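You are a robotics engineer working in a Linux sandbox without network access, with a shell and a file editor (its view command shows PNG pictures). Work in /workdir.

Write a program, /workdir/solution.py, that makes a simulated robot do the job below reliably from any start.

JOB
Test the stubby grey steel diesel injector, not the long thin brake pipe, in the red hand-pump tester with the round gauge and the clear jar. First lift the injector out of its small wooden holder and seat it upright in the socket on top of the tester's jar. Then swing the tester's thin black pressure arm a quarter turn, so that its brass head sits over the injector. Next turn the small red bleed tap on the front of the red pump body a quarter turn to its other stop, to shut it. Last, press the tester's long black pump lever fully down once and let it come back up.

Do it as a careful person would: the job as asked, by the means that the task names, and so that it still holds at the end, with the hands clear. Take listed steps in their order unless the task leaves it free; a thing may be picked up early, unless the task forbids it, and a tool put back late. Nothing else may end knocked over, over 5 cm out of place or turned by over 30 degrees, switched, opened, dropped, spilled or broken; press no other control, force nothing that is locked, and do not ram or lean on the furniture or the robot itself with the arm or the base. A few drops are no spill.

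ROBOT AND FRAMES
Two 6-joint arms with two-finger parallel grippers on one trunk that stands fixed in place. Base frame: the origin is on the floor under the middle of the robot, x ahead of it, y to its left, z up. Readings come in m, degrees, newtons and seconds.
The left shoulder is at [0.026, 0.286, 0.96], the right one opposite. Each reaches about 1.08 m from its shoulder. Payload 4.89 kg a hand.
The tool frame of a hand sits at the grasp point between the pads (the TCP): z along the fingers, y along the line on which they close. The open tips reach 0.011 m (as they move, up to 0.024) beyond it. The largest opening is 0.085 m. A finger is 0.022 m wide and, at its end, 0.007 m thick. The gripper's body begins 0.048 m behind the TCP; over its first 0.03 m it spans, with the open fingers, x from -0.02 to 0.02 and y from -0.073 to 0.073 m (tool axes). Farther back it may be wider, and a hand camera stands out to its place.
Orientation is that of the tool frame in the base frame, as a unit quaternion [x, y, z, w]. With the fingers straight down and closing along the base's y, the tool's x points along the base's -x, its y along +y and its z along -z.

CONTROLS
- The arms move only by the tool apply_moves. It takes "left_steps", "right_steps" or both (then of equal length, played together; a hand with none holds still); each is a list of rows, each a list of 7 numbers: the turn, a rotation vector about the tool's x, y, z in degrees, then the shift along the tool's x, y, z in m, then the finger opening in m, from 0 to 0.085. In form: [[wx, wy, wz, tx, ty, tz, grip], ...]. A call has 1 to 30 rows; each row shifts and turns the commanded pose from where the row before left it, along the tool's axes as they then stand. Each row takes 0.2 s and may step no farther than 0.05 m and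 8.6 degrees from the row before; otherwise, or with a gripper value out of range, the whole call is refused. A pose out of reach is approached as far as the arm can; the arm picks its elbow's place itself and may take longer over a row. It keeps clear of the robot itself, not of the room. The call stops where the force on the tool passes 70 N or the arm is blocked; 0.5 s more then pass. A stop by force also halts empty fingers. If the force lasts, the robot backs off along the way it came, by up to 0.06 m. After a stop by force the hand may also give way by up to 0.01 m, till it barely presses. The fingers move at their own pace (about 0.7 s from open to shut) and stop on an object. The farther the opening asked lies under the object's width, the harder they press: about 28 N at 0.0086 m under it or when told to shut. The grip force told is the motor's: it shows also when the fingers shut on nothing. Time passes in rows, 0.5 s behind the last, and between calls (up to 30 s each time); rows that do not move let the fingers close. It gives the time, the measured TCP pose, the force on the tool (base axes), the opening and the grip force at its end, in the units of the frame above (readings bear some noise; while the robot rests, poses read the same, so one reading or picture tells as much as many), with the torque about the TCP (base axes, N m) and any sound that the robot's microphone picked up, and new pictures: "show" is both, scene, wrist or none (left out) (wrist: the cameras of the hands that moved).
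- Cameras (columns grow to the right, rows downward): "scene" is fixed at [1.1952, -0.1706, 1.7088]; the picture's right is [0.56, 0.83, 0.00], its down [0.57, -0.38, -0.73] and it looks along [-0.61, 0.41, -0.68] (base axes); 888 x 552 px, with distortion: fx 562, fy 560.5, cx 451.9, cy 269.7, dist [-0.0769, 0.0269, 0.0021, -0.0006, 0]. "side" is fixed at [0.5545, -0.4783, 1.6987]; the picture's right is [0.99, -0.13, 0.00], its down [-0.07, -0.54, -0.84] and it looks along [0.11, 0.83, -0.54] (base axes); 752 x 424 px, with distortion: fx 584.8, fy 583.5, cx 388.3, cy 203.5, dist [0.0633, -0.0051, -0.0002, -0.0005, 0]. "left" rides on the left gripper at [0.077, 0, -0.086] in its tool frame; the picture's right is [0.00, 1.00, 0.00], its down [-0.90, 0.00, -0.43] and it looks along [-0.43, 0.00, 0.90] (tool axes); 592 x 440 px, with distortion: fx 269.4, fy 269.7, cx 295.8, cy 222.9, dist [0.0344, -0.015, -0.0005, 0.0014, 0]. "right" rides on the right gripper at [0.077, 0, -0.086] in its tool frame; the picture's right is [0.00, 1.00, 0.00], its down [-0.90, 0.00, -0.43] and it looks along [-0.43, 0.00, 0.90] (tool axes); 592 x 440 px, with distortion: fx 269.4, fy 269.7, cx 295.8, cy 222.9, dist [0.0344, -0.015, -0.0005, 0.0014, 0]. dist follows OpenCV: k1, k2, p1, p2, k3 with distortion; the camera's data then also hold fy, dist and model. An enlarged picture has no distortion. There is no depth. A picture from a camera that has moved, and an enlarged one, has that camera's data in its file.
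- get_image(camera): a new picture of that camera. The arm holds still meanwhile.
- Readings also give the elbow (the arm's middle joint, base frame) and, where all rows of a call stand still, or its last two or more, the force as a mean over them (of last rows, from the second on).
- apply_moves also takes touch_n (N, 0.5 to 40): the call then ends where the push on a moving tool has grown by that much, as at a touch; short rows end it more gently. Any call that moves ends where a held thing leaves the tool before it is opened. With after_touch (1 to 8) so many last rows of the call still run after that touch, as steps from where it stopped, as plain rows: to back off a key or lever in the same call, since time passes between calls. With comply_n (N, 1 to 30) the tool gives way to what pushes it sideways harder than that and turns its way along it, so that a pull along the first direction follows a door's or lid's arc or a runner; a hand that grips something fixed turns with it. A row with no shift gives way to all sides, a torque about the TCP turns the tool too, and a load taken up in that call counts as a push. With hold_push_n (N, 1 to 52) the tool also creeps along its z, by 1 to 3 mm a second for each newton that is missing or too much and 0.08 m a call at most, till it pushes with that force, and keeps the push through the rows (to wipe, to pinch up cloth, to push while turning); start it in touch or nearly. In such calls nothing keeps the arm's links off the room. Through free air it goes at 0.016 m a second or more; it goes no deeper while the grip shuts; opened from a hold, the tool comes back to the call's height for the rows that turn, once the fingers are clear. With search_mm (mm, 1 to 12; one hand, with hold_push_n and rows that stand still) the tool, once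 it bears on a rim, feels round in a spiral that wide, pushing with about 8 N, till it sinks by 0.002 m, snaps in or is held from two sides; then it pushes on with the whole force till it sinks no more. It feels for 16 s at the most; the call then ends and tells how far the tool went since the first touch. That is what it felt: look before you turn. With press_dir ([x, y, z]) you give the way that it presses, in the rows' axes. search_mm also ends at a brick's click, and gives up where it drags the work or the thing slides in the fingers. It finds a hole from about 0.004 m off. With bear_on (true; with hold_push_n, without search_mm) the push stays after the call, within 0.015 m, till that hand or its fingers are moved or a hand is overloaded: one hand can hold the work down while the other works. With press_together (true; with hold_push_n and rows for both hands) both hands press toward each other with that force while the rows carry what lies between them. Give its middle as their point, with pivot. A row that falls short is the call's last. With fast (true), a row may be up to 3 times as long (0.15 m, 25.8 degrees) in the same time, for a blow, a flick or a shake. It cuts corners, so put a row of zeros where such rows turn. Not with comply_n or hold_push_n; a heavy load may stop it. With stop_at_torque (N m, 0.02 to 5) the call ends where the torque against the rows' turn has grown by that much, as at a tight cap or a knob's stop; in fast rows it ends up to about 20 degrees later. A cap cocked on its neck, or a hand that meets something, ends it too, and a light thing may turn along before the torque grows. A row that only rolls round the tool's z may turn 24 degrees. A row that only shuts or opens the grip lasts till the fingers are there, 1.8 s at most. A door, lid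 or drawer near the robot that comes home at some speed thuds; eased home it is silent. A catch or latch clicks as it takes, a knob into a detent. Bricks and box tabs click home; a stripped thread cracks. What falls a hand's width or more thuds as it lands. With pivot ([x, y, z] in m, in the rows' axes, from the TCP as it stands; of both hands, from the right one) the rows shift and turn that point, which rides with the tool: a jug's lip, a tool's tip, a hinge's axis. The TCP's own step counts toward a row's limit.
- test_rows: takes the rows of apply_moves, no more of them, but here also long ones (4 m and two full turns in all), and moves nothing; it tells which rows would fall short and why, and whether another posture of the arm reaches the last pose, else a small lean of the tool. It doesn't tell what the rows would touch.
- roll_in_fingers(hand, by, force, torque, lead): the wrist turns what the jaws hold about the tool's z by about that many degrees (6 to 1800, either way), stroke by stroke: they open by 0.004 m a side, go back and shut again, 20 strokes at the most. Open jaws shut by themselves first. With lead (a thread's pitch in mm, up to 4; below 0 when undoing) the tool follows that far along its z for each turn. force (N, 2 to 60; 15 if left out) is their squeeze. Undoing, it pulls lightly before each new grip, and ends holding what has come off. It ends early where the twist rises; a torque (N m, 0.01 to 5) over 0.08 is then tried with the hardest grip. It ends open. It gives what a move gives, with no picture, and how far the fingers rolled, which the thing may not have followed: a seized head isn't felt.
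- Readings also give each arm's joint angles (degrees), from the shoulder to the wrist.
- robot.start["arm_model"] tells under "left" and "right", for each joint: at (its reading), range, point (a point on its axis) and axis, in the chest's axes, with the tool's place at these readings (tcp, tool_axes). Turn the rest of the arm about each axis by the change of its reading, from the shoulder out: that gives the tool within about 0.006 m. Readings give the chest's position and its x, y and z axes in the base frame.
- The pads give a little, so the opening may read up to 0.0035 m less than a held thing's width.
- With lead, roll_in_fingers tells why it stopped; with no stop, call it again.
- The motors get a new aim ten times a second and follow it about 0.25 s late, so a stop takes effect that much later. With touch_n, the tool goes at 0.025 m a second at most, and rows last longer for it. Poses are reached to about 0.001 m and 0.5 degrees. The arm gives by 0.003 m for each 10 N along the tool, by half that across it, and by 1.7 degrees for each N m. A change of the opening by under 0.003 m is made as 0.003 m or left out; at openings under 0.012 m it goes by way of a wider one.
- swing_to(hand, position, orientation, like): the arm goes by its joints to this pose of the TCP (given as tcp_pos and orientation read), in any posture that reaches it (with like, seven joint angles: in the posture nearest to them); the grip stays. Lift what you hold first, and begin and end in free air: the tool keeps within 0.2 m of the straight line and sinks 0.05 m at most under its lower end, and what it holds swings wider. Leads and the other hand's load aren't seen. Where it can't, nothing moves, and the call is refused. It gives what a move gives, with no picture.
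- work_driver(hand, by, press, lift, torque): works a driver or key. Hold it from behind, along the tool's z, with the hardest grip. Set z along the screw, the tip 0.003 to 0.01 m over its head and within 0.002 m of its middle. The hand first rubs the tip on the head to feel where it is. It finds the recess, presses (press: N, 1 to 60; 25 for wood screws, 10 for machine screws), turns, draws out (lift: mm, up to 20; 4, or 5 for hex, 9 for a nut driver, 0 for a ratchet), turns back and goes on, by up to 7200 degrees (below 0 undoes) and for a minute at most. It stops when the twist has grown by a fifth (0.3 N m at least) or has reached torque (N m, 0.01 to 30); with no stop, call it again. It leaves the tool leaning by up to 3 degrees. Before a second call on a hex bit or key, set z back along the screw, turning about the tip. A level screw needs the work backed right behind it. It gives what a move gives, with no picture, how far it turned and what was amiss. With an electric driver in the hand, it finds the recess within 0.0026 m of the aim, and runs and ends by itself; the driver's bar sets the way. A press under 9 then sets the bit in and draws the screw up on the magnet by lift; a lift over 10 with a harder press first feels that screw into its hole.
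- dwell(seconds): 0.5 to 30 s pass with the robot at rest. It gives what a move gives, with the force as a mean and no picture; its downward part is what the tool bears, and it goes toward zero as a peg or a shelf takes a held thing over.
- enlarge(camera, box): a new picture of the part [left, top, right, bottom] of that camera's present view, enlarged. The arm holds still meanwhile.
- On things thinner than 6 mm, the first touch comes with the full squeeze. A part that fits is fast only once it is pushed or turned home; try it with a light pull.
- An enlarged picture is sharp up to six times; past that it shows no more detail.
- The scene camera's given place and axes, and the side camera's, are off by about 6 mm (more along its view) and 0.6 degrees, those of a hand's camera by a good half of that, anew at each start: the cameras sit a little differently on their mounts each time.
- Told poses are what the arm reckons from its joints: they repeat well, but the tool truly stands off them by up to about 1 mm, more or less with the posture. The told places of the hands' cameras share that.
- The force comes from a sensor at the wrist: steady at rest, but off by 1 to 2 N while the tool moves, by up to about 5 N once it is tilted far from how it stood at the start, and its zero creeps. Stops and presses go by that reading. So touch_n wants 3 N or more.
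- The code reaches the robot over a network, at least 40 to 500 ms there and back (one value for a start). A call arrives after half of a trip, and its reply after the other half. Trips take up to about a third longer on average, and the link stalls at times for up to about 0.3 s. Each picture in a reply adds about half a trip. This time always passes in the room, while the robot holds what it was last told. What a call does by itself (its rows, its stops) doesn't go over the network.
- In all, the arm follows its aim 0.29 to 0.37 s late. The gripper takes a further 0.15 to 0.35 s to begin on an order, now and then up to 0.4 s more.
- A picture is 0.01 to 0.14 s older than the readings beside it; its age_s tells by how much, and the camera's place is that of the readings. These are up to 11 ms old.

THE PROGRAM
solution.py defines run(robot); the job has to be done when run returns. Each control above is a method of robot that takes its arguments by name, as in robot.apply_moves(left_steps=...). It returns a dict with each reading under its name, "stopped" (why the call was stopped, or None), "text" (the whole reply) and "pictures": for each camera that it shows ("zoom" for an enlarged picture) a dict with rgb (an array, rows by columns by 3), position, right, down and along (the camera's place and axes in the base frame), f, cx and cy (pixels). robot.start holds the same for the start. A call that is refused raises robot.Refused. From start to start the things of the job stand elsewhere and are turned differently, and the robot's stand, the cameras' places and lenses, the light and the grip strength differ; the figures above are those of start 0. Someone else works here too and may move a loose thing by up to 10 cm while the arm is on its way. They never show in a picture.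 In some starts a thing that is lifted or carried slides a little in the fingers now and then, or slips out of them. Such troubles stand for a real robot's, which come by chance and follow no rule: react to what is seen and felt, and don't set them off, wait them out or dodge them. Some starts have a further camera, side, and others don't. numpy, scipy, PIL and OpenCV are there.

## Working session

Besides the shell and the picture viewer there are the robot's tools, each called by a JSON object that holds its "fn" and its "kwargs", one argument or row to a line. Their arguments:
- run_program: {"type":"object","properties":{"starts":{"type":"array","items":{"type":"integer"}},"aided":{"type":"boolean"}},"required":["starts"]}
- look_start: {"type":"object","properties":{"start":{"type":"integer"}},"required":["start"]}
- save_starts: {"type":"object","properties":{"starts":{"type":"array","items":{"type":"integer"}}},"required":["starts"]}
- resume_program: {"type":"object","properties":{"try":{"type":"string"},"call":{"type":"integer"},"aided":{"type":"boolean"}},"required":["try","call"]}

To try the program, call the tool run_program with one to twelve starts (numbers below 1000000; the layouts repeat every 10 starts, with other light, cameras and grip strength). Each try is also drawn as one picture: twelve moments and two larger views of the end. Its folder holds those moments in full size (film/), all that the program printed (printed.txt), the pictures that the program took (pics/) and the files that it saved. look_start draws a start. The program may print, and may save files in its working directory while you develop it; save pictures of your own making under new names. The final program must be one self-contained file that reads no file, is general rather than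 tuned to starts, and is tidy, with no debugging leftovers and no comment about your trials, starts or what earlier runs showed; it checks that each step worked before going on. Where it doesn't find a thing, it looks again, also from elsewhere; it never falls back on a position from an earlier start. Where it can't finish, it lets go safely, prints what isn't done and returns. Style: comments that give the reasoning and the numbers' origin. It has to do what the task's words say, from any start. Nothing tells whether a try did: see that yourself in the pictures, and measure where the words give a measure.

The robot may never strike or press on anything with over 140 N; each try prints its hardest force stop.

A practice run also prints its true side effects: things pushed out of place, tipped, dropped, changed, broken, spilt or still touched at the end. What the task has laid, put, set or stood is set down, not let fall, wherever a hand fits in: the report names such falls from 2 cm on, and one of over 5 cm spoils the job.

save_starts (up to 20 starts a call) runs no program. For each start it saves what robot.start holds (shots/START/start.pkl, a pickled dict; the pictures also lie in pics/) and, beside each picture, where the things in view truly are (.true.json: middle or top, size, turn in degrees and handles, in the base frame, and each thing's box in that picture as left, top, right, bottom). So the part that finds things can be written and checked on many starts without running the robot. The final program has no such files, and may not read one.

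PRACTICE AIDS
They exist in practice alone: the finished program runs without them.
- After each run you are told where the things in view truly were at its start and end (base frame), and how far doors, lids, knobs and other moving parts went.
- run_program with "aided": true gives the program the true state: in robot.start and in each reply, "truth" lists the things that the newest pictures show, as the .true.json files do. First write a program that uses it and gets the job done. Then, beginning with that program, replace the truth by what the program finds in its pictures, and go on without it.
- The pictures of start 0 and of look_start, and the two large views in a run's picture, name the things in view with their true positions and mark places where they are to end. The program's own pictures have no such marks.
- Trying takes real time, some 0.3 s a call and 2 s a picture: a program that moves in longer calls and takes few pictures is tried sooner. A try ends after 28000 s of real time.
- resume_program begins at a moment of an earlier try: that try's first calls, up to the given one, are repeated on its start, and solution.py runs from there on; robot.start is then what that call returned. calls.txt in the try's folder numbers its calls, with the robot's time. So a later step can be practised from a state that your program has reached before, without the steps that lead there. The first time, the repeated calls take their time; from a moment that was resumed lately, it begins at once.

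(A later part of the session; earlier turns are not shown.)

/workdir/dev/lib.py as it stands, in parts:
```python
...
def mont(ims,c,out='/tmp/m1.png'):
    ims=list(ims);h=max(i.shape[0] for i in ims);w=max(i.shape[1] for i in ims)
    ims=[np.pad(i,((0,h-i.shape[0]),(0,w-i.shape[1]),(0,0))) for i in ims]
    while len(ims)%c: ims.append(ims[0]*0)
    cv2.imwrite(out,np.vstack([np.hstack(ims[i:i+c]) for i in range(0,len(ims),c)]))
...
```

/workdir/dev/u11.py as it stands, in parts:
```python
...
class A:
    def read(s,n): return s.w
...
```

{"fn": "run_program", "kwargs": {
  "starts": [150,251,352,453,554,655,756,857,958,1059]
}}

```text
start 150: the program ran to its end; ended at 194 s after 108 calls; force stops 0; side effects: none; picture: runs/018_start150/film.png
truly, at the start (base frame, m): diesel injector middle [0.7, 0.228, 0.912], turned 0.0 degrees; diesel nozzle tester holder top [0.92, 0.17, 0.96], turned -90.0 degrees; diesel nozzle tester pressure pipe middle [0.98, 0.111, 1.06], turned to 0.0 degrees (shut 0.0, open 90.0); diesel nozzle tester bleed tap middle [0.848, 0.3, 0.975], turned to 90.0 degrees (shut 0.0, open 90.0); diesel nozzle tester pump lever middle [0.836, 0.37, 1.037], turned to -0.0 degrees (shut 0.0, open 35.0)
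truly, at the end (base frame, m): diesel injector middle [0.92, 0.17, 1.0], turned -1.0 degrees; diesel nozzle tester holder top [0.92, 0.17, 0.96], turned -90.0 degrees; diesel nozzle tester pressure pipe middle [0.921, 0.17, 1.06], turned to 90.0 degrees (shut 0.0, open 90.0); diesel nozzle tester bleed tap middle [0.848, 0.275, 0.95], turned to -0.0 degrees (shut 0.0, open 90.0); diesel nozzle tester pump lever middle [0.836, 0.37, 1.037], turned to -0.0 degrees (shut 0.0, open 35.0); diesel nozzle tester bar gauge needle middle [0.95, 0.261, 1.105], turned to 20.6 degrees (shut 0.0, open 270.0); diesel nozzle tester sealing head middle [0.92, 0.17, 1.045], slid to 0.0022 (shut 0.0, open 0.008); nozzle holder middle [0.7, 0.198, 0.878], turned -90.0 degrees
truly, parts that move: diesel nozzle tester pressure pipe turns from 0 (shut) to 90 (open) degrees: 0 at the start, 0 to 90 on the way, 90 at the end; diesel nozzle tester bleed tap turns from 0 (shut) to 90 (open) degrees: 90 at the start, -0 to 90 on the way, -0 at the end; diesel nozzle tester pump lever turns from 0 (shut) to 35 (open) degrees: -0 at the start, -0 to 35 on the way, -0 at the end; diesel nozzle tester bar gauge needle turns from 0 (shut) to 270 (open) degrees: -0 at the start, -0 to 20.6 on the way, 20.6 at the end; diesel nozzle tester sealing head slides from 0 (shut) to 8 (open) mm: -0 at the start, -0 to 5.4 on the way, 2.2 at the end; springs drawer slides from 0 (shut) to 351 (open) mm: 0 at the start, 0 to 0 on the way, 0 at the end; pipe flaring press lever turns from 0 (shut) to 70 (open) degrees: -0 at the start, -0 to -0 on the way, -0 at the end; pipe flaring press punch slides from 0 (shut) to 44 (open) mm: -0 at the start, -0 to -0 on the way, -0 at the end
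Done: injector seated, pressure arm over it, bleed tap shut, one pump stroke made.

start 251: the program ran to its end; ended at 184 s after 107 calls; force stops 0; side effects: none; picture: runs/018_start251/film.png
truly, at the start (base frame, m): diesel injector middle [0.624, 0.058, 0.912], turned -45.0 degrees; diesel nozzle tester holder top [0.771, -0.106, 0.96], turned -135.0 degrees; diesel nozzle tester pressure pipe middle [0.771, -0.19, 1.06], turned to 0.0 degrees (shut 0.0, open 90.0); diesel nozzle tester bleed tap middle [0.812, 0.037, 0.975], turned to 90.0 degrees (shut 0.0, open 90.0); diesel nozzle tester pump lever middle [0.853, 0.096, 1.037], turned to -0.0 degrees (shut 0.0, open 35.0)
truly, at the end (base frame, m): diesel injector middle [0.77, -0.105, 1.0], turned -44.0 degrees; diesel nozzle tester holder top [0.771, -0.106, 0.96], turned -135.0 degrees; diesel nozzle tester pressure pipe middle [0.771, -0.106, 1.06], turned to 90.0 degrees (shut 0.0, open 90.0); diesel nozzle tester bleed tap middle [0.794, 0.019, 0.95], turned to -0.0 degrees (shut 0.0, open 90.0); diesel nozzle tester pump lever middle [0.853, 0.096, 1.037], turned to -0.0 degrees (shut 0.0, open 35.0); diesel nozzle tester bar gauge needle middle [0.856, -0.063, 1.105], turned to 19.9 degrees (shut 0.0, open 270.0); diesel nozzle tester sealing head middle [0.771, -0.106, 1.045], slid to 0.0022 (shut 0.0, open 0.008); nozzle holder middle [0.602, 0.037, 0.878], turned -135.0 degrees
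truly, parts that move: diesel nozzle tester pressure pipe turns from 0 (shut) to 90 (open) degrees: 0 at the start, 0 to 90 on the way, 90 at the end; diesel nozzle tester bleed tap turns from 0 (shut) to 90 (open) degrees: 90 at the start, -0 to 90 on the way, -0 at the end; diesel nozzle tester pump lever turns from 0 (shut) to 35 (open) degrees: -0 at the start, -0 to 35 on the way, -0 at the end; diesel nozzle tester bar gauge needle turns from 0 (shut) to 270 (open) degrees: -0 at the start, -0 to 19.9 on the way, 19.9 at the end; diesel nozzle tester sealing head slides from 0 (shut) to 8 (open) mm: -0 at the start, -0 to 5.2 on the way, 2.2 at the end; springs drawer slides from 0 (shut) to 351 (open) mm: 0 at the start, 0 to 0 on the way, 0 at the end; pipe flaring press lever turns from 0 (shut) to 70 (open) degrees: -0 at the start, -0 to -0 on the way, -0 at the end; pipe flaring press punch slides from 0 (shut) to 44 (open) mm: -0 at the start, -0 to -0 on the way, -0 at the end
Done: injector seated, pressure arm over it, bleed tap shut, one pump stroke made.

start 352: the program ran to its end; ended at 183 s after 106 calls; force stops 0; side effects: none; picture: runs/018_start352/film.png
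truly, at the start (base frame, m): diesel injector middle [0.65, 0.274, 0.912], turned 0.0 degrees; diesel nozzle tester holder top [0.87, 0.17, 0.96], turned -90.0 degrees; diesel nozzle tester pressure pipe middle [0.93, 0.111, 1.06], turned to 0.0 degrees (shut 0.0, open 90.0); diesel nozzle tester bleed tap middle [0.798, 0.3, 0.975], turned to 90.0 degrees (shut 0.0, open 90.0); diesel nozzle tester pump lever middle [0.786, 0.37, 1.037], turned to -0.0 degrees (shut 0.0, open 35.0)
truly, at the end (base frame, m): diesel injector middle [0.869, 0.17, 1.0], turned 0.0 degrees; diesel nozzle tester holder top [0.87, 0.17, 0.96], turned -90.0 degrees; diesel nozzle tester pressure pipe middle [0.871, 0.17, 1.06], turned to 90.0 degrees (shut 0.0, open 90.0); diesel nozzle tester bleed tap middle [0.798, 0.275, 0.95], turned to -0.0 degrees (shut 0.0, open 90.0); diesel nozzle tester pump lever middle [0.786, 0.37, 1.037], turned to -0.0 degrees (shut 0.0, open 35.0); diesel nozzle tester bar gauge needle middle [0.9, 0.261, 1.105], turned to 20.5 degrees (shut 0.0, open 270.0); diesel nozzle tester sealing head middle [0.87, 0.17, 1.045], slid to 0.0022 (shut 0.0, open 0.008); nozzle holder middle [0.65, 0.244, 0.878], turned -90.0 degrees
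truly, parts that move: diesel nozzle tester pressure pipe turns from 0 (shut) to 90 (open) degrees: 0 at the start, 0 to 90 on the way, 90 at the end; diesel nozzle tester bleed tap turns from 0 (shut) to 90 (open) degrees: 90 at the start, -0 to 90 on the way, -0 at the end; diesel nozzle tester pump lever turns from 0 (shut) to 35 (open) degrees: -0 at the start, -0 to 35 on the way, -0 at the end; diesel nozzle tester bar gauge needle turns from 0 (shut) to 270 (open) degrees: -0 at the start, -0 to 20.5 on the way, 20.5 at the end; diesel nozzle tester sealing head slides from 0 (shut) to 8 (open) mm: -0 at the start, -0 to 4.3 on the way, 2.2 at the end; springs drawer slides from 0 (shut) to 351 (open) mm: 0 at the start, 0 to 0 on the way, 0 at the end; pipe flaring press lever turns from 0 (shut) to 70 (open) degrees: -0 at the start, -0 to -0 on the way, -0 at the end; pipe flaring press punch slides from 0 (shut) to 44 (open) mm: -0 at the start, -0 to -0 on the way, -0 at the end
Done: injector seated, pressure arm over it, bleed tap shut, one pump stroke made.

start 453: the program ran to its end; ended at 317 s after 165 calls; force stops 0; side effects: none; picture: runs/018_start453/film.png
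truly, at the start (base frame, m): diesel injector middle [0.749, 0.1, 0.912], turned 0.0 degrees; diesel nozzle tester holder top [0.92, 0.17, 0.96], turned -90.0 degrees; diesel nozzle tester pressure pipe middle [0.98, 0.111, 1.06], turned to 0.0 degrees (shut 0.0, open 90.0); diesel nozzle tester bleed tap middle [0.848, 0.3, 0.975], turned to 90.0 degrees (shut 0.0, open 90.0); diesel nozzle tester pump lever middle [0.836, 0.37, 1.037], turned to -0.0 degrees (shut 0.0, open 35.0)
truly, at the end (base frame, m): diesel injector middle [0.921, 0.17, 1.0], turned -152.0 degrees; diesel nozzle tester holder top [0.92, 0.17, 0.96], turned -90.0 degrees; diesel nozzle tester pressure pipe middle [0.921, 0.17, 1.06], turned to 90.0 degrees (shut 0.0, open 90.0); diesel nozzle tester bleed tap middle [0.848, 0.275, 0.95], turned to -0.0 degrees (shut 0.0, open 90.0); diesel nozzle tester pump lever middle [0.836, 0.37, 1.037], turned to -0.0 degrees (shut 0.0, open 35.0); diesel nozzle tester bar gauge needle middle [0.95, 0.261, 1.105], turned to 20.7 degrees (shut 0.0, open 270.0); diesel nozzle tester sealing head middle [0.92, 0.17, 1.045], slid to 0.0022 (shut 0.0, open 0.008); nozzle holder middle [0.749, 0.07, 0.878], turned -90.0 degrees
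truly, parts that move: diesel nozzle tester pressure pipe turns from 0 (shut) to 90 (open) degrees: 0 at the start, 0 to 90 on the way, 90 at the end; diesel nozzle tester bleed tap turns from 0 (shut) to 90 (open) degrees: 90 at the start, -0 to 90 on the way, -0 at the end; diesel nozzle tester pump lever turns from 0 (shut) to 35 (open) degrees: -0 at the start, -0 to 35 on the way, -0 at the end; diesel nozzle tester sealing head slides from 0 (shut) to 8 (open) mm: -0 at the start, -0 to 4.9 on the way, 2.2 at the end; diesel nozzle tester bar gauge needle turns from 0 (shut) to 270 (open) degrees: -0 at the start, -0 to 20.7 on the way, 20.7 at the end; springs drawer slides from 0 (shut) to 351 (open) mm: 0 at the start, 0 to 0 on the way, 0 at the end; pipe flaring press lever turns from 0 (shut) to 70 (open) degrees: -0 at the start, -0 to -0 on the way, -0 at the end; pipe flaring press punch slides from 0 (shut) to 44 (open) mm: -0 at the start, -0 to -0 on the way, -0 at the end
Done: injector seated, pressure arm over it, bleed tap shut, one pump stroke made.

start 554: the program ran to its end; ended at 185 s after 108 calls; force stops 0; side effects: none; picture: runs/018_start554/film.png
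truly, at the start (base frame, m): diesel injector middle [0.61, 0.026, 0.912], turned -45.0 degrees; diesel nozzle tester holder top [0.841, -0.106, 0.96], turned -135.0 degrees; diesel nozzle tester pressure pipe middle [0.842, -0.19, 1.06], turned to 0.0 degrees (shut 0.0, open 90.0); diesel nozzle tester bleed tap middle [0.882, 0.037, 0.975], turned to 90.0 degrees (shut 0.0, open 90.0); diesel nozzle tester pump lever middle [0.924, 0.095, 1.037], turned to -0.0 degrees (shut 0.0, open 35.0)
truly, at the end (base frame, m): diesel injector middle [0.841, -0.105, 1.0], turned -45.0 degrees; diesel nozzle tester holder top [0.841, -0.106, 0.96], turned -135.0 degrees; diesel nozzle tester pressure pipe middle [0.842, -0.107, 1.06], turned to 90.0 degrees (shut 0.0, open 90.0); diesel nozzle tester bleed tap middle [0.865, 0.019, 0.95], turned to -0.0 degrees (shut 0.0, open 90.0); diesel nozzle tester pump lever middle [0.924, 0.095, 1.037], turned to -0.0 degrees (shut 0.0, open 35.0); diesel nozzle tester bar gauge needle middle [0.926, -0.063, 1.105], turned to 20.5 degrees (shut 0.0, open 270.0); diesel nozzle tester sealing head middle [0.841, -0.106, 1.045], slid to 0.0022 (shut 0.0, open 0.008); nozzle holder middle [0.589, 0.005, 0.878], turned -135.0 degrees
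truly, parts that move: diesel nozzle tester pressure pipe turns from 0 (shut) to 90 (open) degrees: 0 at the start, 0 to 90 on the way, 90 at the end; diesel nozzle tester bleed tap turns from 0 (shut) to 90 (open) degrees: 90 at the start, -0 to 90 on the way, -0 at the end; diesel nozzle tester pump lever turns from 0 (shut) to 35 (open) degrees: -0 at the start, -0 to 35 on the way, -0 at the end; diesel nozzle tester bar gauge needle turns from 0 (shut) to 270 (open) degrees: -0 at the start, -0 to 20.5 on the way, 20.5 at the end; diesel nozzle tester sealing head slides from 0 (shut) to 8 (open) mm: -0 at the start, -0 to 5 on the way, 2.2 at the end; springs drawer slides from 0 (shut) to 351 (open) mm: 0 at the start, 0 to 0 on the way, 0 at the end; pipe flaring press lever turns from 0 (shut) to 70 (open) degrees: -0 at the start, -0 to -0 on the way, -0 at the end; pipe flaring press punch slides from 0 (shut) to 44 (open) mm: -0 at the start, -0 to -0 on the way, -0 at the end
Done: injector seated, pressure arm over it, bleed tap shut, one pump stroke made.

start 655: the program ran to its end; ended at 200 s after 108 calls; force stops 0; side effects: none; picture: runs/018_start655/film.png
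truly, at the start (base frame, m): diesel injector middle [0.678, 0.113, 0.912], turned -45.0 degrees; diesel nozzle tester holder top [0.841, -0.035, 0.96], turned -135.0 degrees; diesel nozzle tester pressure pipe middle [0.842, -0.119, 1.06], turned to 0.0 degrees (shut 0.0, open 90.0); diesel nozzle tester bleed tap middle [0.882, 0.108, 0.975], turned to 90.0 degrees (shut 0.0, open 90.0); diesel nozzle tester pump lever middle [0.924, 0.166, 1.037], turned to -0.0 degrees (shut 0.0, open 35.0)
truly, at the end (base frame, m): diesel injector middle [0.841, -0.034, 1.0], turned -45.0 degrees; diesel nozzle tester holder top [0.841, -0.035, 0.96], turned -135.0 degrees; diesel nozzle tester pressure pipe middle [0.842, -0.036, 1.06], turned to 90.0 degrees (shut 0.0, open 90.0); diesel nozzle tester bleed tap middle [0.865, 0.09, 0.95], turned to -0.0 degrees (shut 0.0, open 90.0); diesel nozzle tester pump lever middle [0.924, 0.166, 1.037], turned to -0.0 degrees (shut 0.0, open 35.0); diesel nozzle tester bar gauge needle middle [0.926, 0.008, 1.105], turned to 20.6 degrees (shut 0.0, open 270.0); diesel nozzle tester sealing head middle [0.841, -0.035, 1.045], slid to 0.0022 (shut 0.0, open 0.008); nozzle holder middle [0.657, 0.091, 0.878], turned -135.0 degrees
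truly, parts that move: diesel nozzle tester pressure pipe turns from 0 (shut) to 90 (open) degrees: 0 at the start, 0 to 90 on the way, 90 at the end; diesel nozzle tester bleed tap turns from 0 (shut) to 90 (open) degrees: 90 at the start, -0 to 90 on the way, -0 at the end; diesel nozzle tester pump lever turns from 0 (shut) to 35 (open) degrees: -0 at the start, -0 to 35 on the way, -0 at the end; diesel nozzle tester bar gauge needle turns from 0 (shut) to 270 (open) degrees: -0 at the start, -0 to 20.6 on the way, 20.6 at the end; diesel nozzle tester sealing head slides from 0 (shut) to 8 (open) mm: -0 at the start, -0 to 6.6 on the way, 2.2 at the end; springs drawer slides from 0 (shut) to 351 (open) mm: 0 at the start, 0 to 0 on the way, 0 at the end; pipe flaring press lever turns from 0 (shut) to 70 (open) degrees: -0 at the start, -0 to -0 on the way, -0 at the end; pipe flaring press punch slides from 0 (shut) to 44 (open) mm: -0 at the start, -0 to -0 on the way, -0 at the end
Done: injector seated, pressure arm over it, bleed tap shut, one pump stroke made.

start 756: the program ran to its end; ended at 222 s after 108 calls; force stops 0; side effects: none; picture: runs/018_start756/film.png
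truly, at the start (base frame, m): diesel injector middle [0.555, -0.413, 0.912], turned -45.0 degrees; diesel nozzle tester holder top [0.736, -0.495, 0.96], turned -135.0 degrees; diesel nozzle tester pressure pipe middle [0.736, -0.579, 1.06], turned to 0.0 degrees (shut 0.0, open 90.0); diesel nozzle tester bleed tap middle [0.777, -0.352, 0.975], turned to 90.0 degrees (shut 0.0, open 90.0); diesel nozzle tester pump lever middle [0.818, -0.293, 1.037], turned to -0.0 degrees (shut 0.0, open 35.0)
truly, at the end (base frame, m): diesel injector middle [0.735, -0.495, 1.0], turned -45.0 degrees; diesel nozzle tester holder top [0.736, -0.495, 0.96], turned -135.0 degrees; diesel nozzle tester pressure pipe middle [0.736, -0.495, 1.06], turned to 90.0 degrees (shut 0.0, open 90.0); diesel nozzle tester bleed tap middle [0.759, -0.369, 0.95], turned to -0.0 degrees (shut 0.0, open 90.0); diesel nozzle tester pump lever middle [0.818, -0.293, 1.037], turned to -0.0 degrees (shut 0.0, open 35.0); diesel nozzle tester bar gauge needle middle [0.82, -0.452, 1.105], turned to 19.8 degrees (shut 0.0, open 270.0); diesel nozzle tester sealing head middle [0.736, -0.495, 1.045], slid to 0.0022 (shut 0.0, open 0.008); nozzle holder middle [0.534, -0.435, 0.878], turned -135.0 degrees
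truly, parts that move: diesel nozzle tester pressure pipe turns from 0 (shut) to 90 (open) degrees: 0 at the start, 0 to 90 on the way, 90 at the end; diesel nozzle tester bleed tap turns from 0 (shut) to 90 (open) degrees: 90 at the start, -0 to 90 on the way, -0 at the end; diesel nozzle tester pump lever turns from 0 (shut) to 35 (open) degrees: -0 at the start, -0 to 35 on the way, -0 at the end; diesel nozzle tester bar gauge needle turns from 0 (shut) to 270 (open) degrees: -0 at the start, -0 to 19.8 on the way, 19.8 at the end; diesel nozzle tester sealing head slides from 0 (shut) to 8 (open) mm: -0 at the start, -0 to 5.5 on the way, 2.2 at the end; springs drawer slides from 0 (shut) to 351 (open) mm: 0 at the start, 0 to 0 on the way, 0 at the end; pipe flaring press lever turns from 0 (shut) to 70 (open) degrees: -0 at the start, -0 to -0 on the way, -0 at the end; pipe flaring press punch slides from 0 (shut) to 44 (open) mm: -0 at the start, -0 to -0 on the way, -0 at the end
Done: injector seated, pressure arm over it, bleed tap shut, one pump stroke made.

start 857: the program ran to its end; ended at 322 s after 135 calls; force stops 0; side effects: nozzle holder was pushed out of place; picture: runs/018_start857/film.png
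truly, at the start (base frame, m): diesel injector middle [0.583, 0.1, 0.912], turned 0.0 degrees; diesel nozzle tester holder top [0.87, 0.17, 0.96], turned -90.0 degrees; diesel nozzle tester pressure pipe middle [0.93, 0.111, 1.06], turned to 0.0 degrees (shut 0.0, open 90.0); diesel nozzle tester bleed tap middle [0.798, 0.3, 0.975], turned to 90.0 degrees (shut 0.0, open 90.0); diesel nozzle tester pump lever middle [0.786, 0.37, 1.037], turned to -0.0 degrees (shut 0.0, open 35.0)
truly, at the end (base frame, m): diesel injector middle [0.794, 0.275, 0.879], turned -132.0 degrees; diesel nozzle tester holder top [0.87, 0.17, 0.96], turned -90.0 degrees; diesel nozzle tester pressure pipe middle [0.93, 0.111, 1.06], turned to 0.0 degrees (shut 0.0, open 90.0); diesel nozzle tester bleed tap middle [0.798, 0.3, 0.975], turned to 90.0 degrees (shut 0.0, open 90.0); diesel nozzle tester pump lever middle [0.786, 0.37, 1.037], turned to -0.0 degrees (shut 0.0, open 35.0); diesel nozzle tester sealing head middle [0.93, 0.11, 1.043], slid to -0.0 (shut 0.0, open 0.008); nozzle holder middle [0.711, 0.115, 0.878], turned -135.0 degrees
truly, parts that move: diesel nozzle tester pressure pipe turns from 0 (shut) to 90 (open) degrees: 0 at the start, 0 to 0 on the way, 0 at the end; diesel nozzle tester bleed tap turns from 0 (shut) to 90 (open) degrees: 90 at the start, 90 to 90 on the way, 90 at the end; diesel nozzle tester pump lever turns from 0 (shut) to 35 (open) degrees: -0 at the start, -0 to -0 on the way, -0 at the end; diesel nozzle tester sealing head slides from 0 (shut) to 8 (open) mm: -0 at the start, -0 to -0 on the way, -0 at the end; diesel nozzle tester bar gauge needle turns from 0 (shut) to 270 (open) degrees: -0 at the start, -0 to -0 on the way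, -0 at the end; springs drawer slides from 0 (shut) to 351 (open) mm: 0 at the start, 0 to 0 on the way, 0 at the end; pipe flaring press lever turns from 0 (shut) to 70 (open) degrees: -0 at the start, -0 to -0 on the way, -0 at the end
Not done: seating the injector, swinging the pressure arm over it, shutting the bleed tap, the pump stroke (there is no place within reach for the injector).

start 958: the program ran to its end; ended at 189 s after 108 calls; force stops 0; side effects: none; picture: runs/018_start958/film.png
truly, at the start (base frame, m): diesel injector middle [0.7, 0.206, 0.912], turned 0.0 degrees; diesel nozzle tester holder top [0.92, 0.17, 0.96], turned -90.0 degrees; diesel nozzle tester pressure pipe middle [0.98, 0.111, 1.06], turned to 0.0 degrees (shut 0.0, open 90.0); diesel nozzle tester bleed tap middle [0.848, 0.3, 0.975], turned to 90.0 degrees (shut 0.0, open 90.0); diesel nozzle tester pump lever middle [0.836, 0.37, 1.037], turned to -0.0 degrees (shut 0.0, open 35.0)
truly, at the end (base frame, m): diesel injector middle [0.92, 0.17, 1.0], turned 0.0 degrees; diesel nozzle tester holder top [0.92, 0.17, 0.96], turned -90.0 degrees; diesel nozzle tester pressure pipe middle [0.921, 0.17, 1.06], turned to 90.0 degrees (shut 0.0, open 90.0); diesel nozzle tester bleed tap middle [0.848, 0.275, 0.95], turned to -0.0 degrees (shut 0.0, open 90.0); diesel nozzle tester pump lever middle [0.836, 0.37, 1.037], turned to -0.0 degrees (shut 0.0, open 35.0); diesel nozzle tester bar gauge needle middle [0.95, 0.261, 1.105], turned to 20.7 degrees (shut 0.0, open 270.0); diesel nozzle tester sealing head middle [0.92, 0.17, 1.045], slid to 0.0022 (shut 0.0, open 0.008); nozzle holder middle [0.7, 0.176, 0.878], turned -90.0 degrees
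truly, parts that move: diesel nozzle tester pressure pipe turns from 0 (shut) to 90 (open) degrees: 0 at the start, 0 to 90 on the way, 90 at the end; diesel nozzle tester bleed tap turns from 0 (shut) to 90 (open) degrees: 90 at the start, -0 to 90 on the way, -0 at the end; diesel nozzle tester pump lever turns from 0 (shut) to 35 (open) degrees: -0 at the start, -0 to 35 on the way, -0 at the end; diesel nozzle tester bar gauge needle turns from 0 (shut) to 270 (open) degrees: -0 at the start, -0 to 20.7 on the way, 20.7 at the end; diesel nozzle tester sealing head slides from 0 (shut) to 8 (open) mm: -0 at the start, -0 to 5.2 on the way, 2.2 at the end; springs drawer slides from 0 (shut) to 351 (open) mm: 0 at the start, 0 to 0 on the way, 0 at the end; pipe flaring press lever turns from 0 (shut) to 70 (open) degrees: -0 at the start, -0 to -0 on the way, -0 at the end; pipe flaring press punch slides from 0 (shut) to 44 (open) mm: -0 at the start, -0 to -0 on the way, -0 at the end
Done: injector seated, pressure arm over it, bleed tap shut, one pump stroke made.

start 1059: the program ran to its end; ended at 260 s after 134 calls; force stops 0; side effects: none; picture: runs/018_start1059/film.png
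truly, at the start (base frame, m): diesel injector middle [0.598, -0.038, 0.912], turned -45.0 degrees; diesel nozzle tester holder top [0.771, -0.177, 0.96], turned -135.0 degrees; diesel nozzle tester pressure pipe middle [0.771, -0.261, 1.06], turned to 0.0 degrees (shut 0.0, open 90.0); diesel nozzle tester bleed tap middle [0.812, -0.034, 0.975], turned to 90.0 degrees (shut 0.0, open 90.0); diesel nozzle tester pump lever middle [0.853, 0.025, 1.037], turned to -0.0 degrees (shut 0.0, open 35.0); diesel nozzle tester sealing head middle [0.771, -0.262, 1.043], slid to -0.0 (shut 0.0, open 0.008)
truly, at the end (base frame, m): diesel injector middle [0.772, -0.177, 1.0], turned 161.0 degrees; diesel nozzle tester holder top [0.771, -0.177, 0.96], turned -135.0 degrees; diesel nozzle tester pressure pipe middle [0.771, -0.177, 1.06], turned to 90.0 degrees (shut 0.0, open 90.0); diesel nozzle tester bleed tap middle [0.794, -0.052, 0.95], turned to -0.0 degrees (shut 0.0, open 90.0); diesel nozzle tester pump lever middle [0.853, 0.025, 1.037], turned to -0.0 degrees (shut 0.0, open 35.0); diesel nozzle tester bar gauge needle middle [0.856, -0.134, 1.105], turned to 20.6 degrees (shut 0.0, open 270.0); diesel nozzle tester sealing head middle [0.771, -0.177, 1.045], slid to 0.0022 (shut 0.0, open 0.008); nozzle holder middle [0.577, -0.059, 0.878], turned -135.0 degrees
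truly, parts that move: diesel nozzle tester pressure pipe turns from 0 (shut) to 90 (open) degrees: 0 at the start, 0 to 90 on the way, 90 at the end; diesel nozzle tester bleed tap turns from 0 (shut) to 90 (open) degrees: 90 at the start, -0 to 90 on the way, -0 at the end; diesel nozzle tester pump lever turns from 0 (shut) to 35 (open) degrees: -0 at the start, -0 to 35 on the way, -0 at the end; diesel nozzle tester sealing head slides from 0 (shut) to 8 (open) mm: -0 at the start, -0 to 5.1 on the way, 2.2 at the end; diesel nozzle tester bar gauge needle turns from 0 (shut) to 270 (open) degrees: -0 at the start, -0 to 20.6 on the way, 20.6 at the end; springs drawer slides from 0 (shut) to 351 (open) mm: 0 at the start, 0 to 0 on the way, 0 at the end; pipe flaring press lever turns from 0 (shut) to 70 (open) degrees: -0 at the start, -0 to -0 on the way, -0 at the end; pipe flaring press punch slides from 0 (shut) to 44 (open) mm: -0 at the start, -0 to -0 on the way, -0 at the end
Done: injector seated, pressure arm over it, bleed tap shut, one pump stroke made.
```

```bash
cd /workdir && cp solution.py dev/final_v1.py; ls runs/018_start857 runs/018_start857/pics | head -80 | paste -sd' '; head -c 1500 runs/018_start857/calls.txt; echo; wc runs/018_start857/calls.txt
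```

```text
runs/018_start857: calls.txt film film.png pics printed.txt solution.py  runs/018_start857/pics: 000_left.json 000_left.png 000_right.json 000_right.png 000_scene.json 000_scene.png 000_side.json 000_side.png 004_left.json 004_left.png 007_left.json 007_left.png 011_left.json 011_left.png 012_zoom.json 012_zoom.png 017_left.json 017_left.png 022_left.json 022_left.png 026_left.json 026_left.png 028_zoom.json 028_zoom.png 035_left.json 035_left.png 036_zoom.json 036_zoom.png 043_left.json 043_left.png 044_zoom.json 044_zoom.png 050_left.json 050_left.png 051_zoom.json 051_zoom.png 058_left.json 058_left.png 059_zoom.json 059_zoom.png 065_left.json 065_left.png 066_zoom.json 066_zoom.png 073_left.json 073_left.png 074_zoom.json 074_zoom.png 080_left.json 080_left.png 081_zoom.json 081_zoom.png 088_left.json 088_left.png 089_zoom.json 089_zoom.png 094_left.json 094_left.png 095_zoom.json 095_zoom.png 102_left.json 102_left.png 103_zoom.json 103_zoom.png 110_left.json 110_left.png 111_zoom.json 111_zoom.png 118_left.json 118_left.png 119_zoom.json
1 4.8 s apply_moves
2 6.0 s dwell
3 6.2 s get_image
4 9.2 s apply_moves
5 10.4 s dwell
6 10.7 s get_image
7 14.4 s apply_moves
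8 15.7 s dwell
9 15.9 s get_image
10 18.2 s enlarge
11 20.2 s apply_moves
12 23.9 s apply_moves
13 25.1 s dwell
14 25.3 s get_image
15 29.1 s apply_moves
16 30.3 s dwell
17 30.6 s get_image
18 32.4 s apply_moves
19 34.0 s apply_moves
20 35.2 s dwell
21 35.4 s get_image
22 35.7 s enlarge
23 40.0 s apply_moves
24 43.3 s apply_moves
25 47.2 s apply_moves
26 48.4 s dwell
27 48.6 s get_image
28 49.0 s enlarge
29 54.3 s apply_moves
30 56.0 s apply_moves
31 73.4 s apply_moves
32 74.6 s dwell
33 74.8 s get_image
34 75.1 s enlarge
35 79.4 s apply_moves
36 80.5 s apply_moves
37 81.5 s apply_moves
38 82.7 s dwell
39 82.9 s get_image
40 83.3 s enlarge
41 87.7 s apply_moves
42 90.5 s apply_moves
43 107.9 s apply_moves
44 109.1 s dwell
45 109.3 s get_image
46 109.7 s enlarge
47 114.3 s apply_moves
48 115.4 s apply_moves
49 116.4 s apply_moves
50 117.6 s dwell
51 117.8 s get_image
52 118.2 s enlarge
53 122.7 s apply_moves
54 125.5 s apply_moves
55 142.9 s apply_moves
56 144.1 s dwell
57 144.3 s get_image
58 144.7 s enlarge
59 149.1 s apply_moves
60 150.6 s apply_moves
61 151.6 s apply_moves
62 152.9 s dwell
63 153.1 s get_image
64 153.5 s enlarge
65 157.9 s apply_moves
66 160.7 s apply_moves
67 178.1 s apply_moves
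68 179.3 s dwell
69 179.5 s get_image
70 179.8 s enlarge
71 184.5 s apply_moves
72 190.4 s apply_moves
73 191.6 s dwell
74 191.8 s get_image
75 192.2 s en
 135  540 2830 runs/018_start857/calls.txt
```

View /workdir/runs/018_start857/film.png

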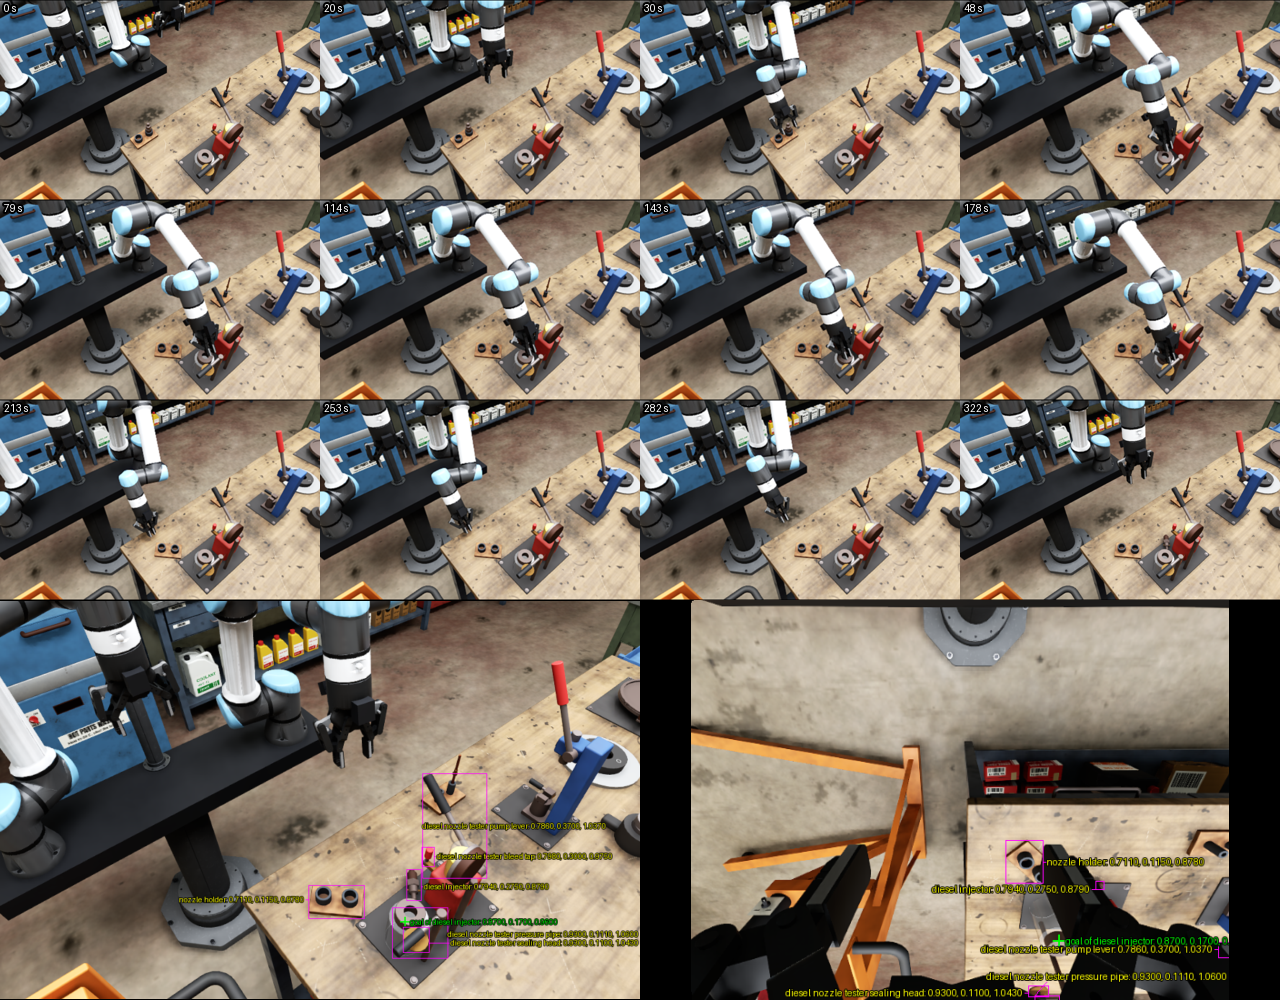

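```bash
cd /workdir && ls runs/018_start857/pics/*.png | xargs -n1 basename | paste -sd' '; python - <<'E'
exec(open('dev/lib.py').read())
d='runs/018_start857/pics/'
ims=[cv2.imread(d+n+'.png') for n in ('022_left','026_left','028_zoom','035_left','036_zoom','044_zoom')]
ims=[cv2.resize(i,None,fx=400/i.shape[0],fy=400/i.shape[0]) for i in ims]
mont(ims,3)
E
```

```text
000_left.png 000_right.png 000_scene.png 000_side.png 004_left.png 007_left.png 011_left.png 012_zoom.png 017_left.png 022_left.png 026_left.png 028_zoom.png 035_left.png 036_zoom.png 043_left.png 044_zoom.png 050_left.png 051_zoom.png 058_left.png 059_zoom.png 065_left.png 066_zoom.png 073_left.png 074_zoom.png 080_left.png 081_zoom.png 088_left.png 089_zoom.png 094_left.png 095_zoom.png 102_left.png 103_zoom.png 110_left.png 111_zoom.png 118_left.png 119_zoom.png 126_left.png 127_zoom.png 134_left.png 135_zoom.png 142_left.png 143_zoom.png 150_left.png 151_zoom.png 158_left.png
```

View /tmp/m1.png

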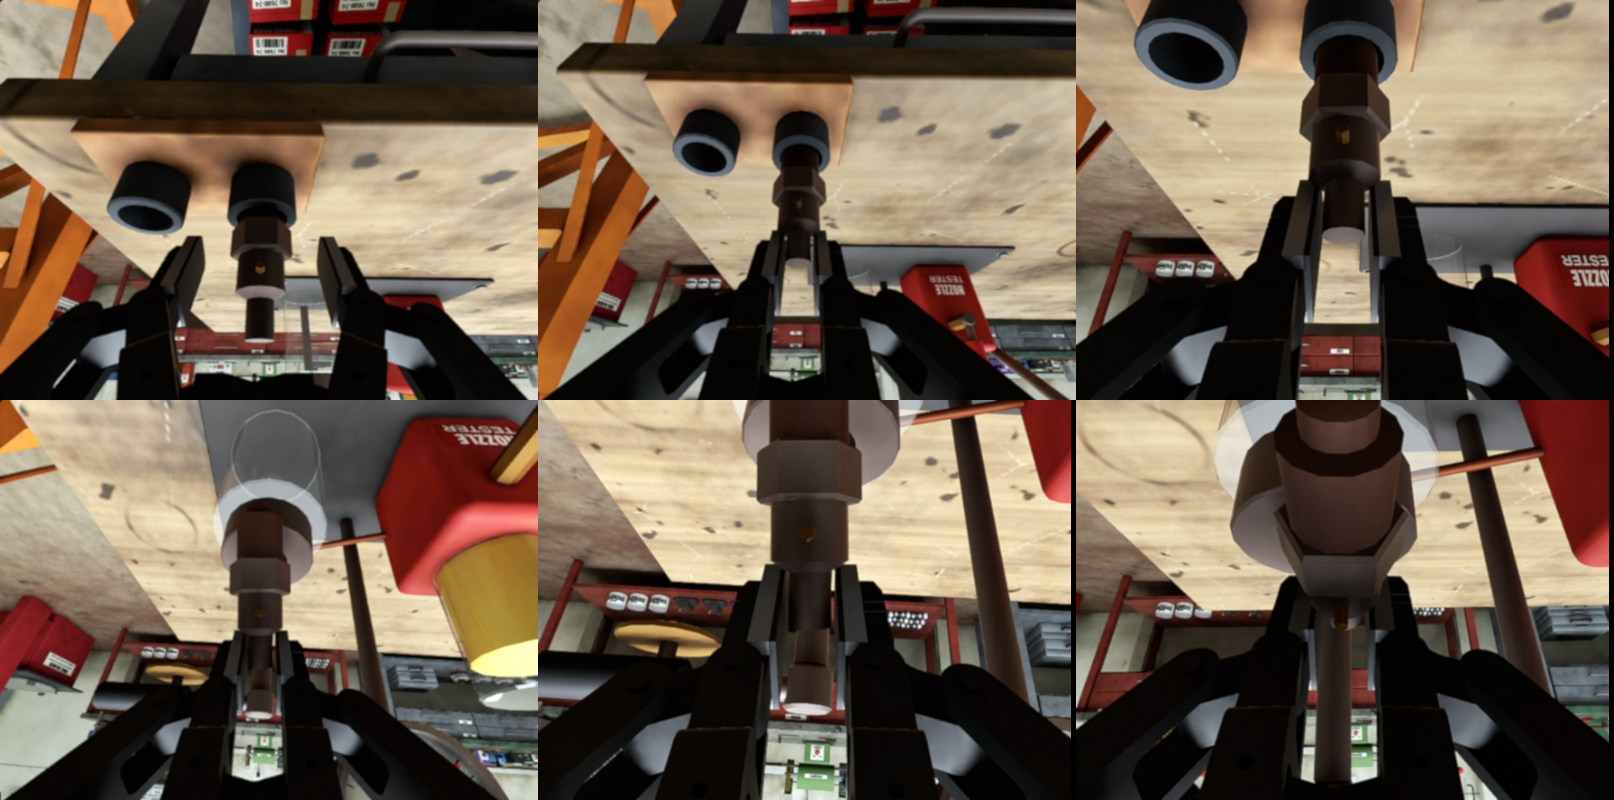

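```bash
cd /workdir && python - <<'E'
exec(open('dev/lib.py').read())
ims=[]
for r in ('018_start453','018_start1059'):
    fs=[f for f in sorted(glob.glob(f'runs/{r}/pics/*_left.png'))][5:]
    print(r,[os.path.basename(f)[:3] for f in fs], cv2.imread(sorted(glob.glob(f'runs/{r}/pics/*_zoom.png'))[1]).shape)
    print(' | '.join(l.strip() for l in open(f'runs/{r}/calls.txt').readlines()[16:34]))
    ims+=[cv2.resize(cv2.imread(f),None,fx=.5,fy=.5) for f in fs[:15 if '453' in r else 10]]
mont(ims,5)
E
cat runs/018_start857/pics/028_zoom.json | tr -d ' \n'; echo; cat runs/018_start857/pics/026_left.json | tr -d ' \n'
```

```text
018_start453 ['021', '026', '033', '038', '047', '057', '066', '076', '085', '090', '095', '104', '112', '129', '147', '151', '170', '195'] (444, 592, 3)
17 28.5 s get_image | 18 30.4 s apply_moves | 19 32.2 s apply_moves | 20 33.3 s dwell | 21 33.4 s get_image | 22 33.5 s enlarge | 23 38.0 s apply_moves | 24 39.6 s apply_moves | 25 42.6 s apply_moves | 26 43.7 s dwell | 27 43.8 s get_image | 28 46.6 s apply_moves | 29 48.4 s apply_moves | 30 49.5 s dwell | 31 49.6 s get_image | 32 51.6 s enlarge | 33 51.9 s enlarge | 34 55.8 s apply_moves
018_start1059 ['022', '027', '035', '040', '049', '054', '060', '068', '077', '094', '113', '117', '137', '163'] (444, 592, 3)
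17 32.7 s get_image | 18 34.7 s apply_moves | 19 36.6 s apply_moves | 20 37.7 s dwell | 21 37.9 s get_image | 22 38.2 s enlarge | 23 43.3 s apply_moves | 24 46.3 s apply_moves | 25 48.6 s apply_moves | 26 49.8 s dwell | 27 49.9 s get_image | 28 53.2 s apply_moves | 29 55.2 s apply_moves | 30 56.4 s dwell | 31 56.5 s get_image | 32 59.1 s enlarge | 33 59.6 s enlarge | 34 63.1 s apply_moves
{"position":[0.475,0.1005,1.0063],"right":[-0.0062,1.0,0.0],"down":[0.5677,0.0035,0.8233],"along":[0.8233,0.0051,-0.5677],"f":457.4,"cx":313.5,"cy":148.5,"age_s":0.032}
{"position":[0.475,0.1005,1.0063],"right":[-0.0062,1.0,0.0],"down":[0.5677,0.0034,0.8233],"along":[0.8233,0.0051,-0.5677],"f":269.4,"cx":295.8,"cy":222.9,"fy":269.7,"dist":[0.0344,-0.015,-0.0005,0.0014,0],"model":"radial","age_s":0.026}
```

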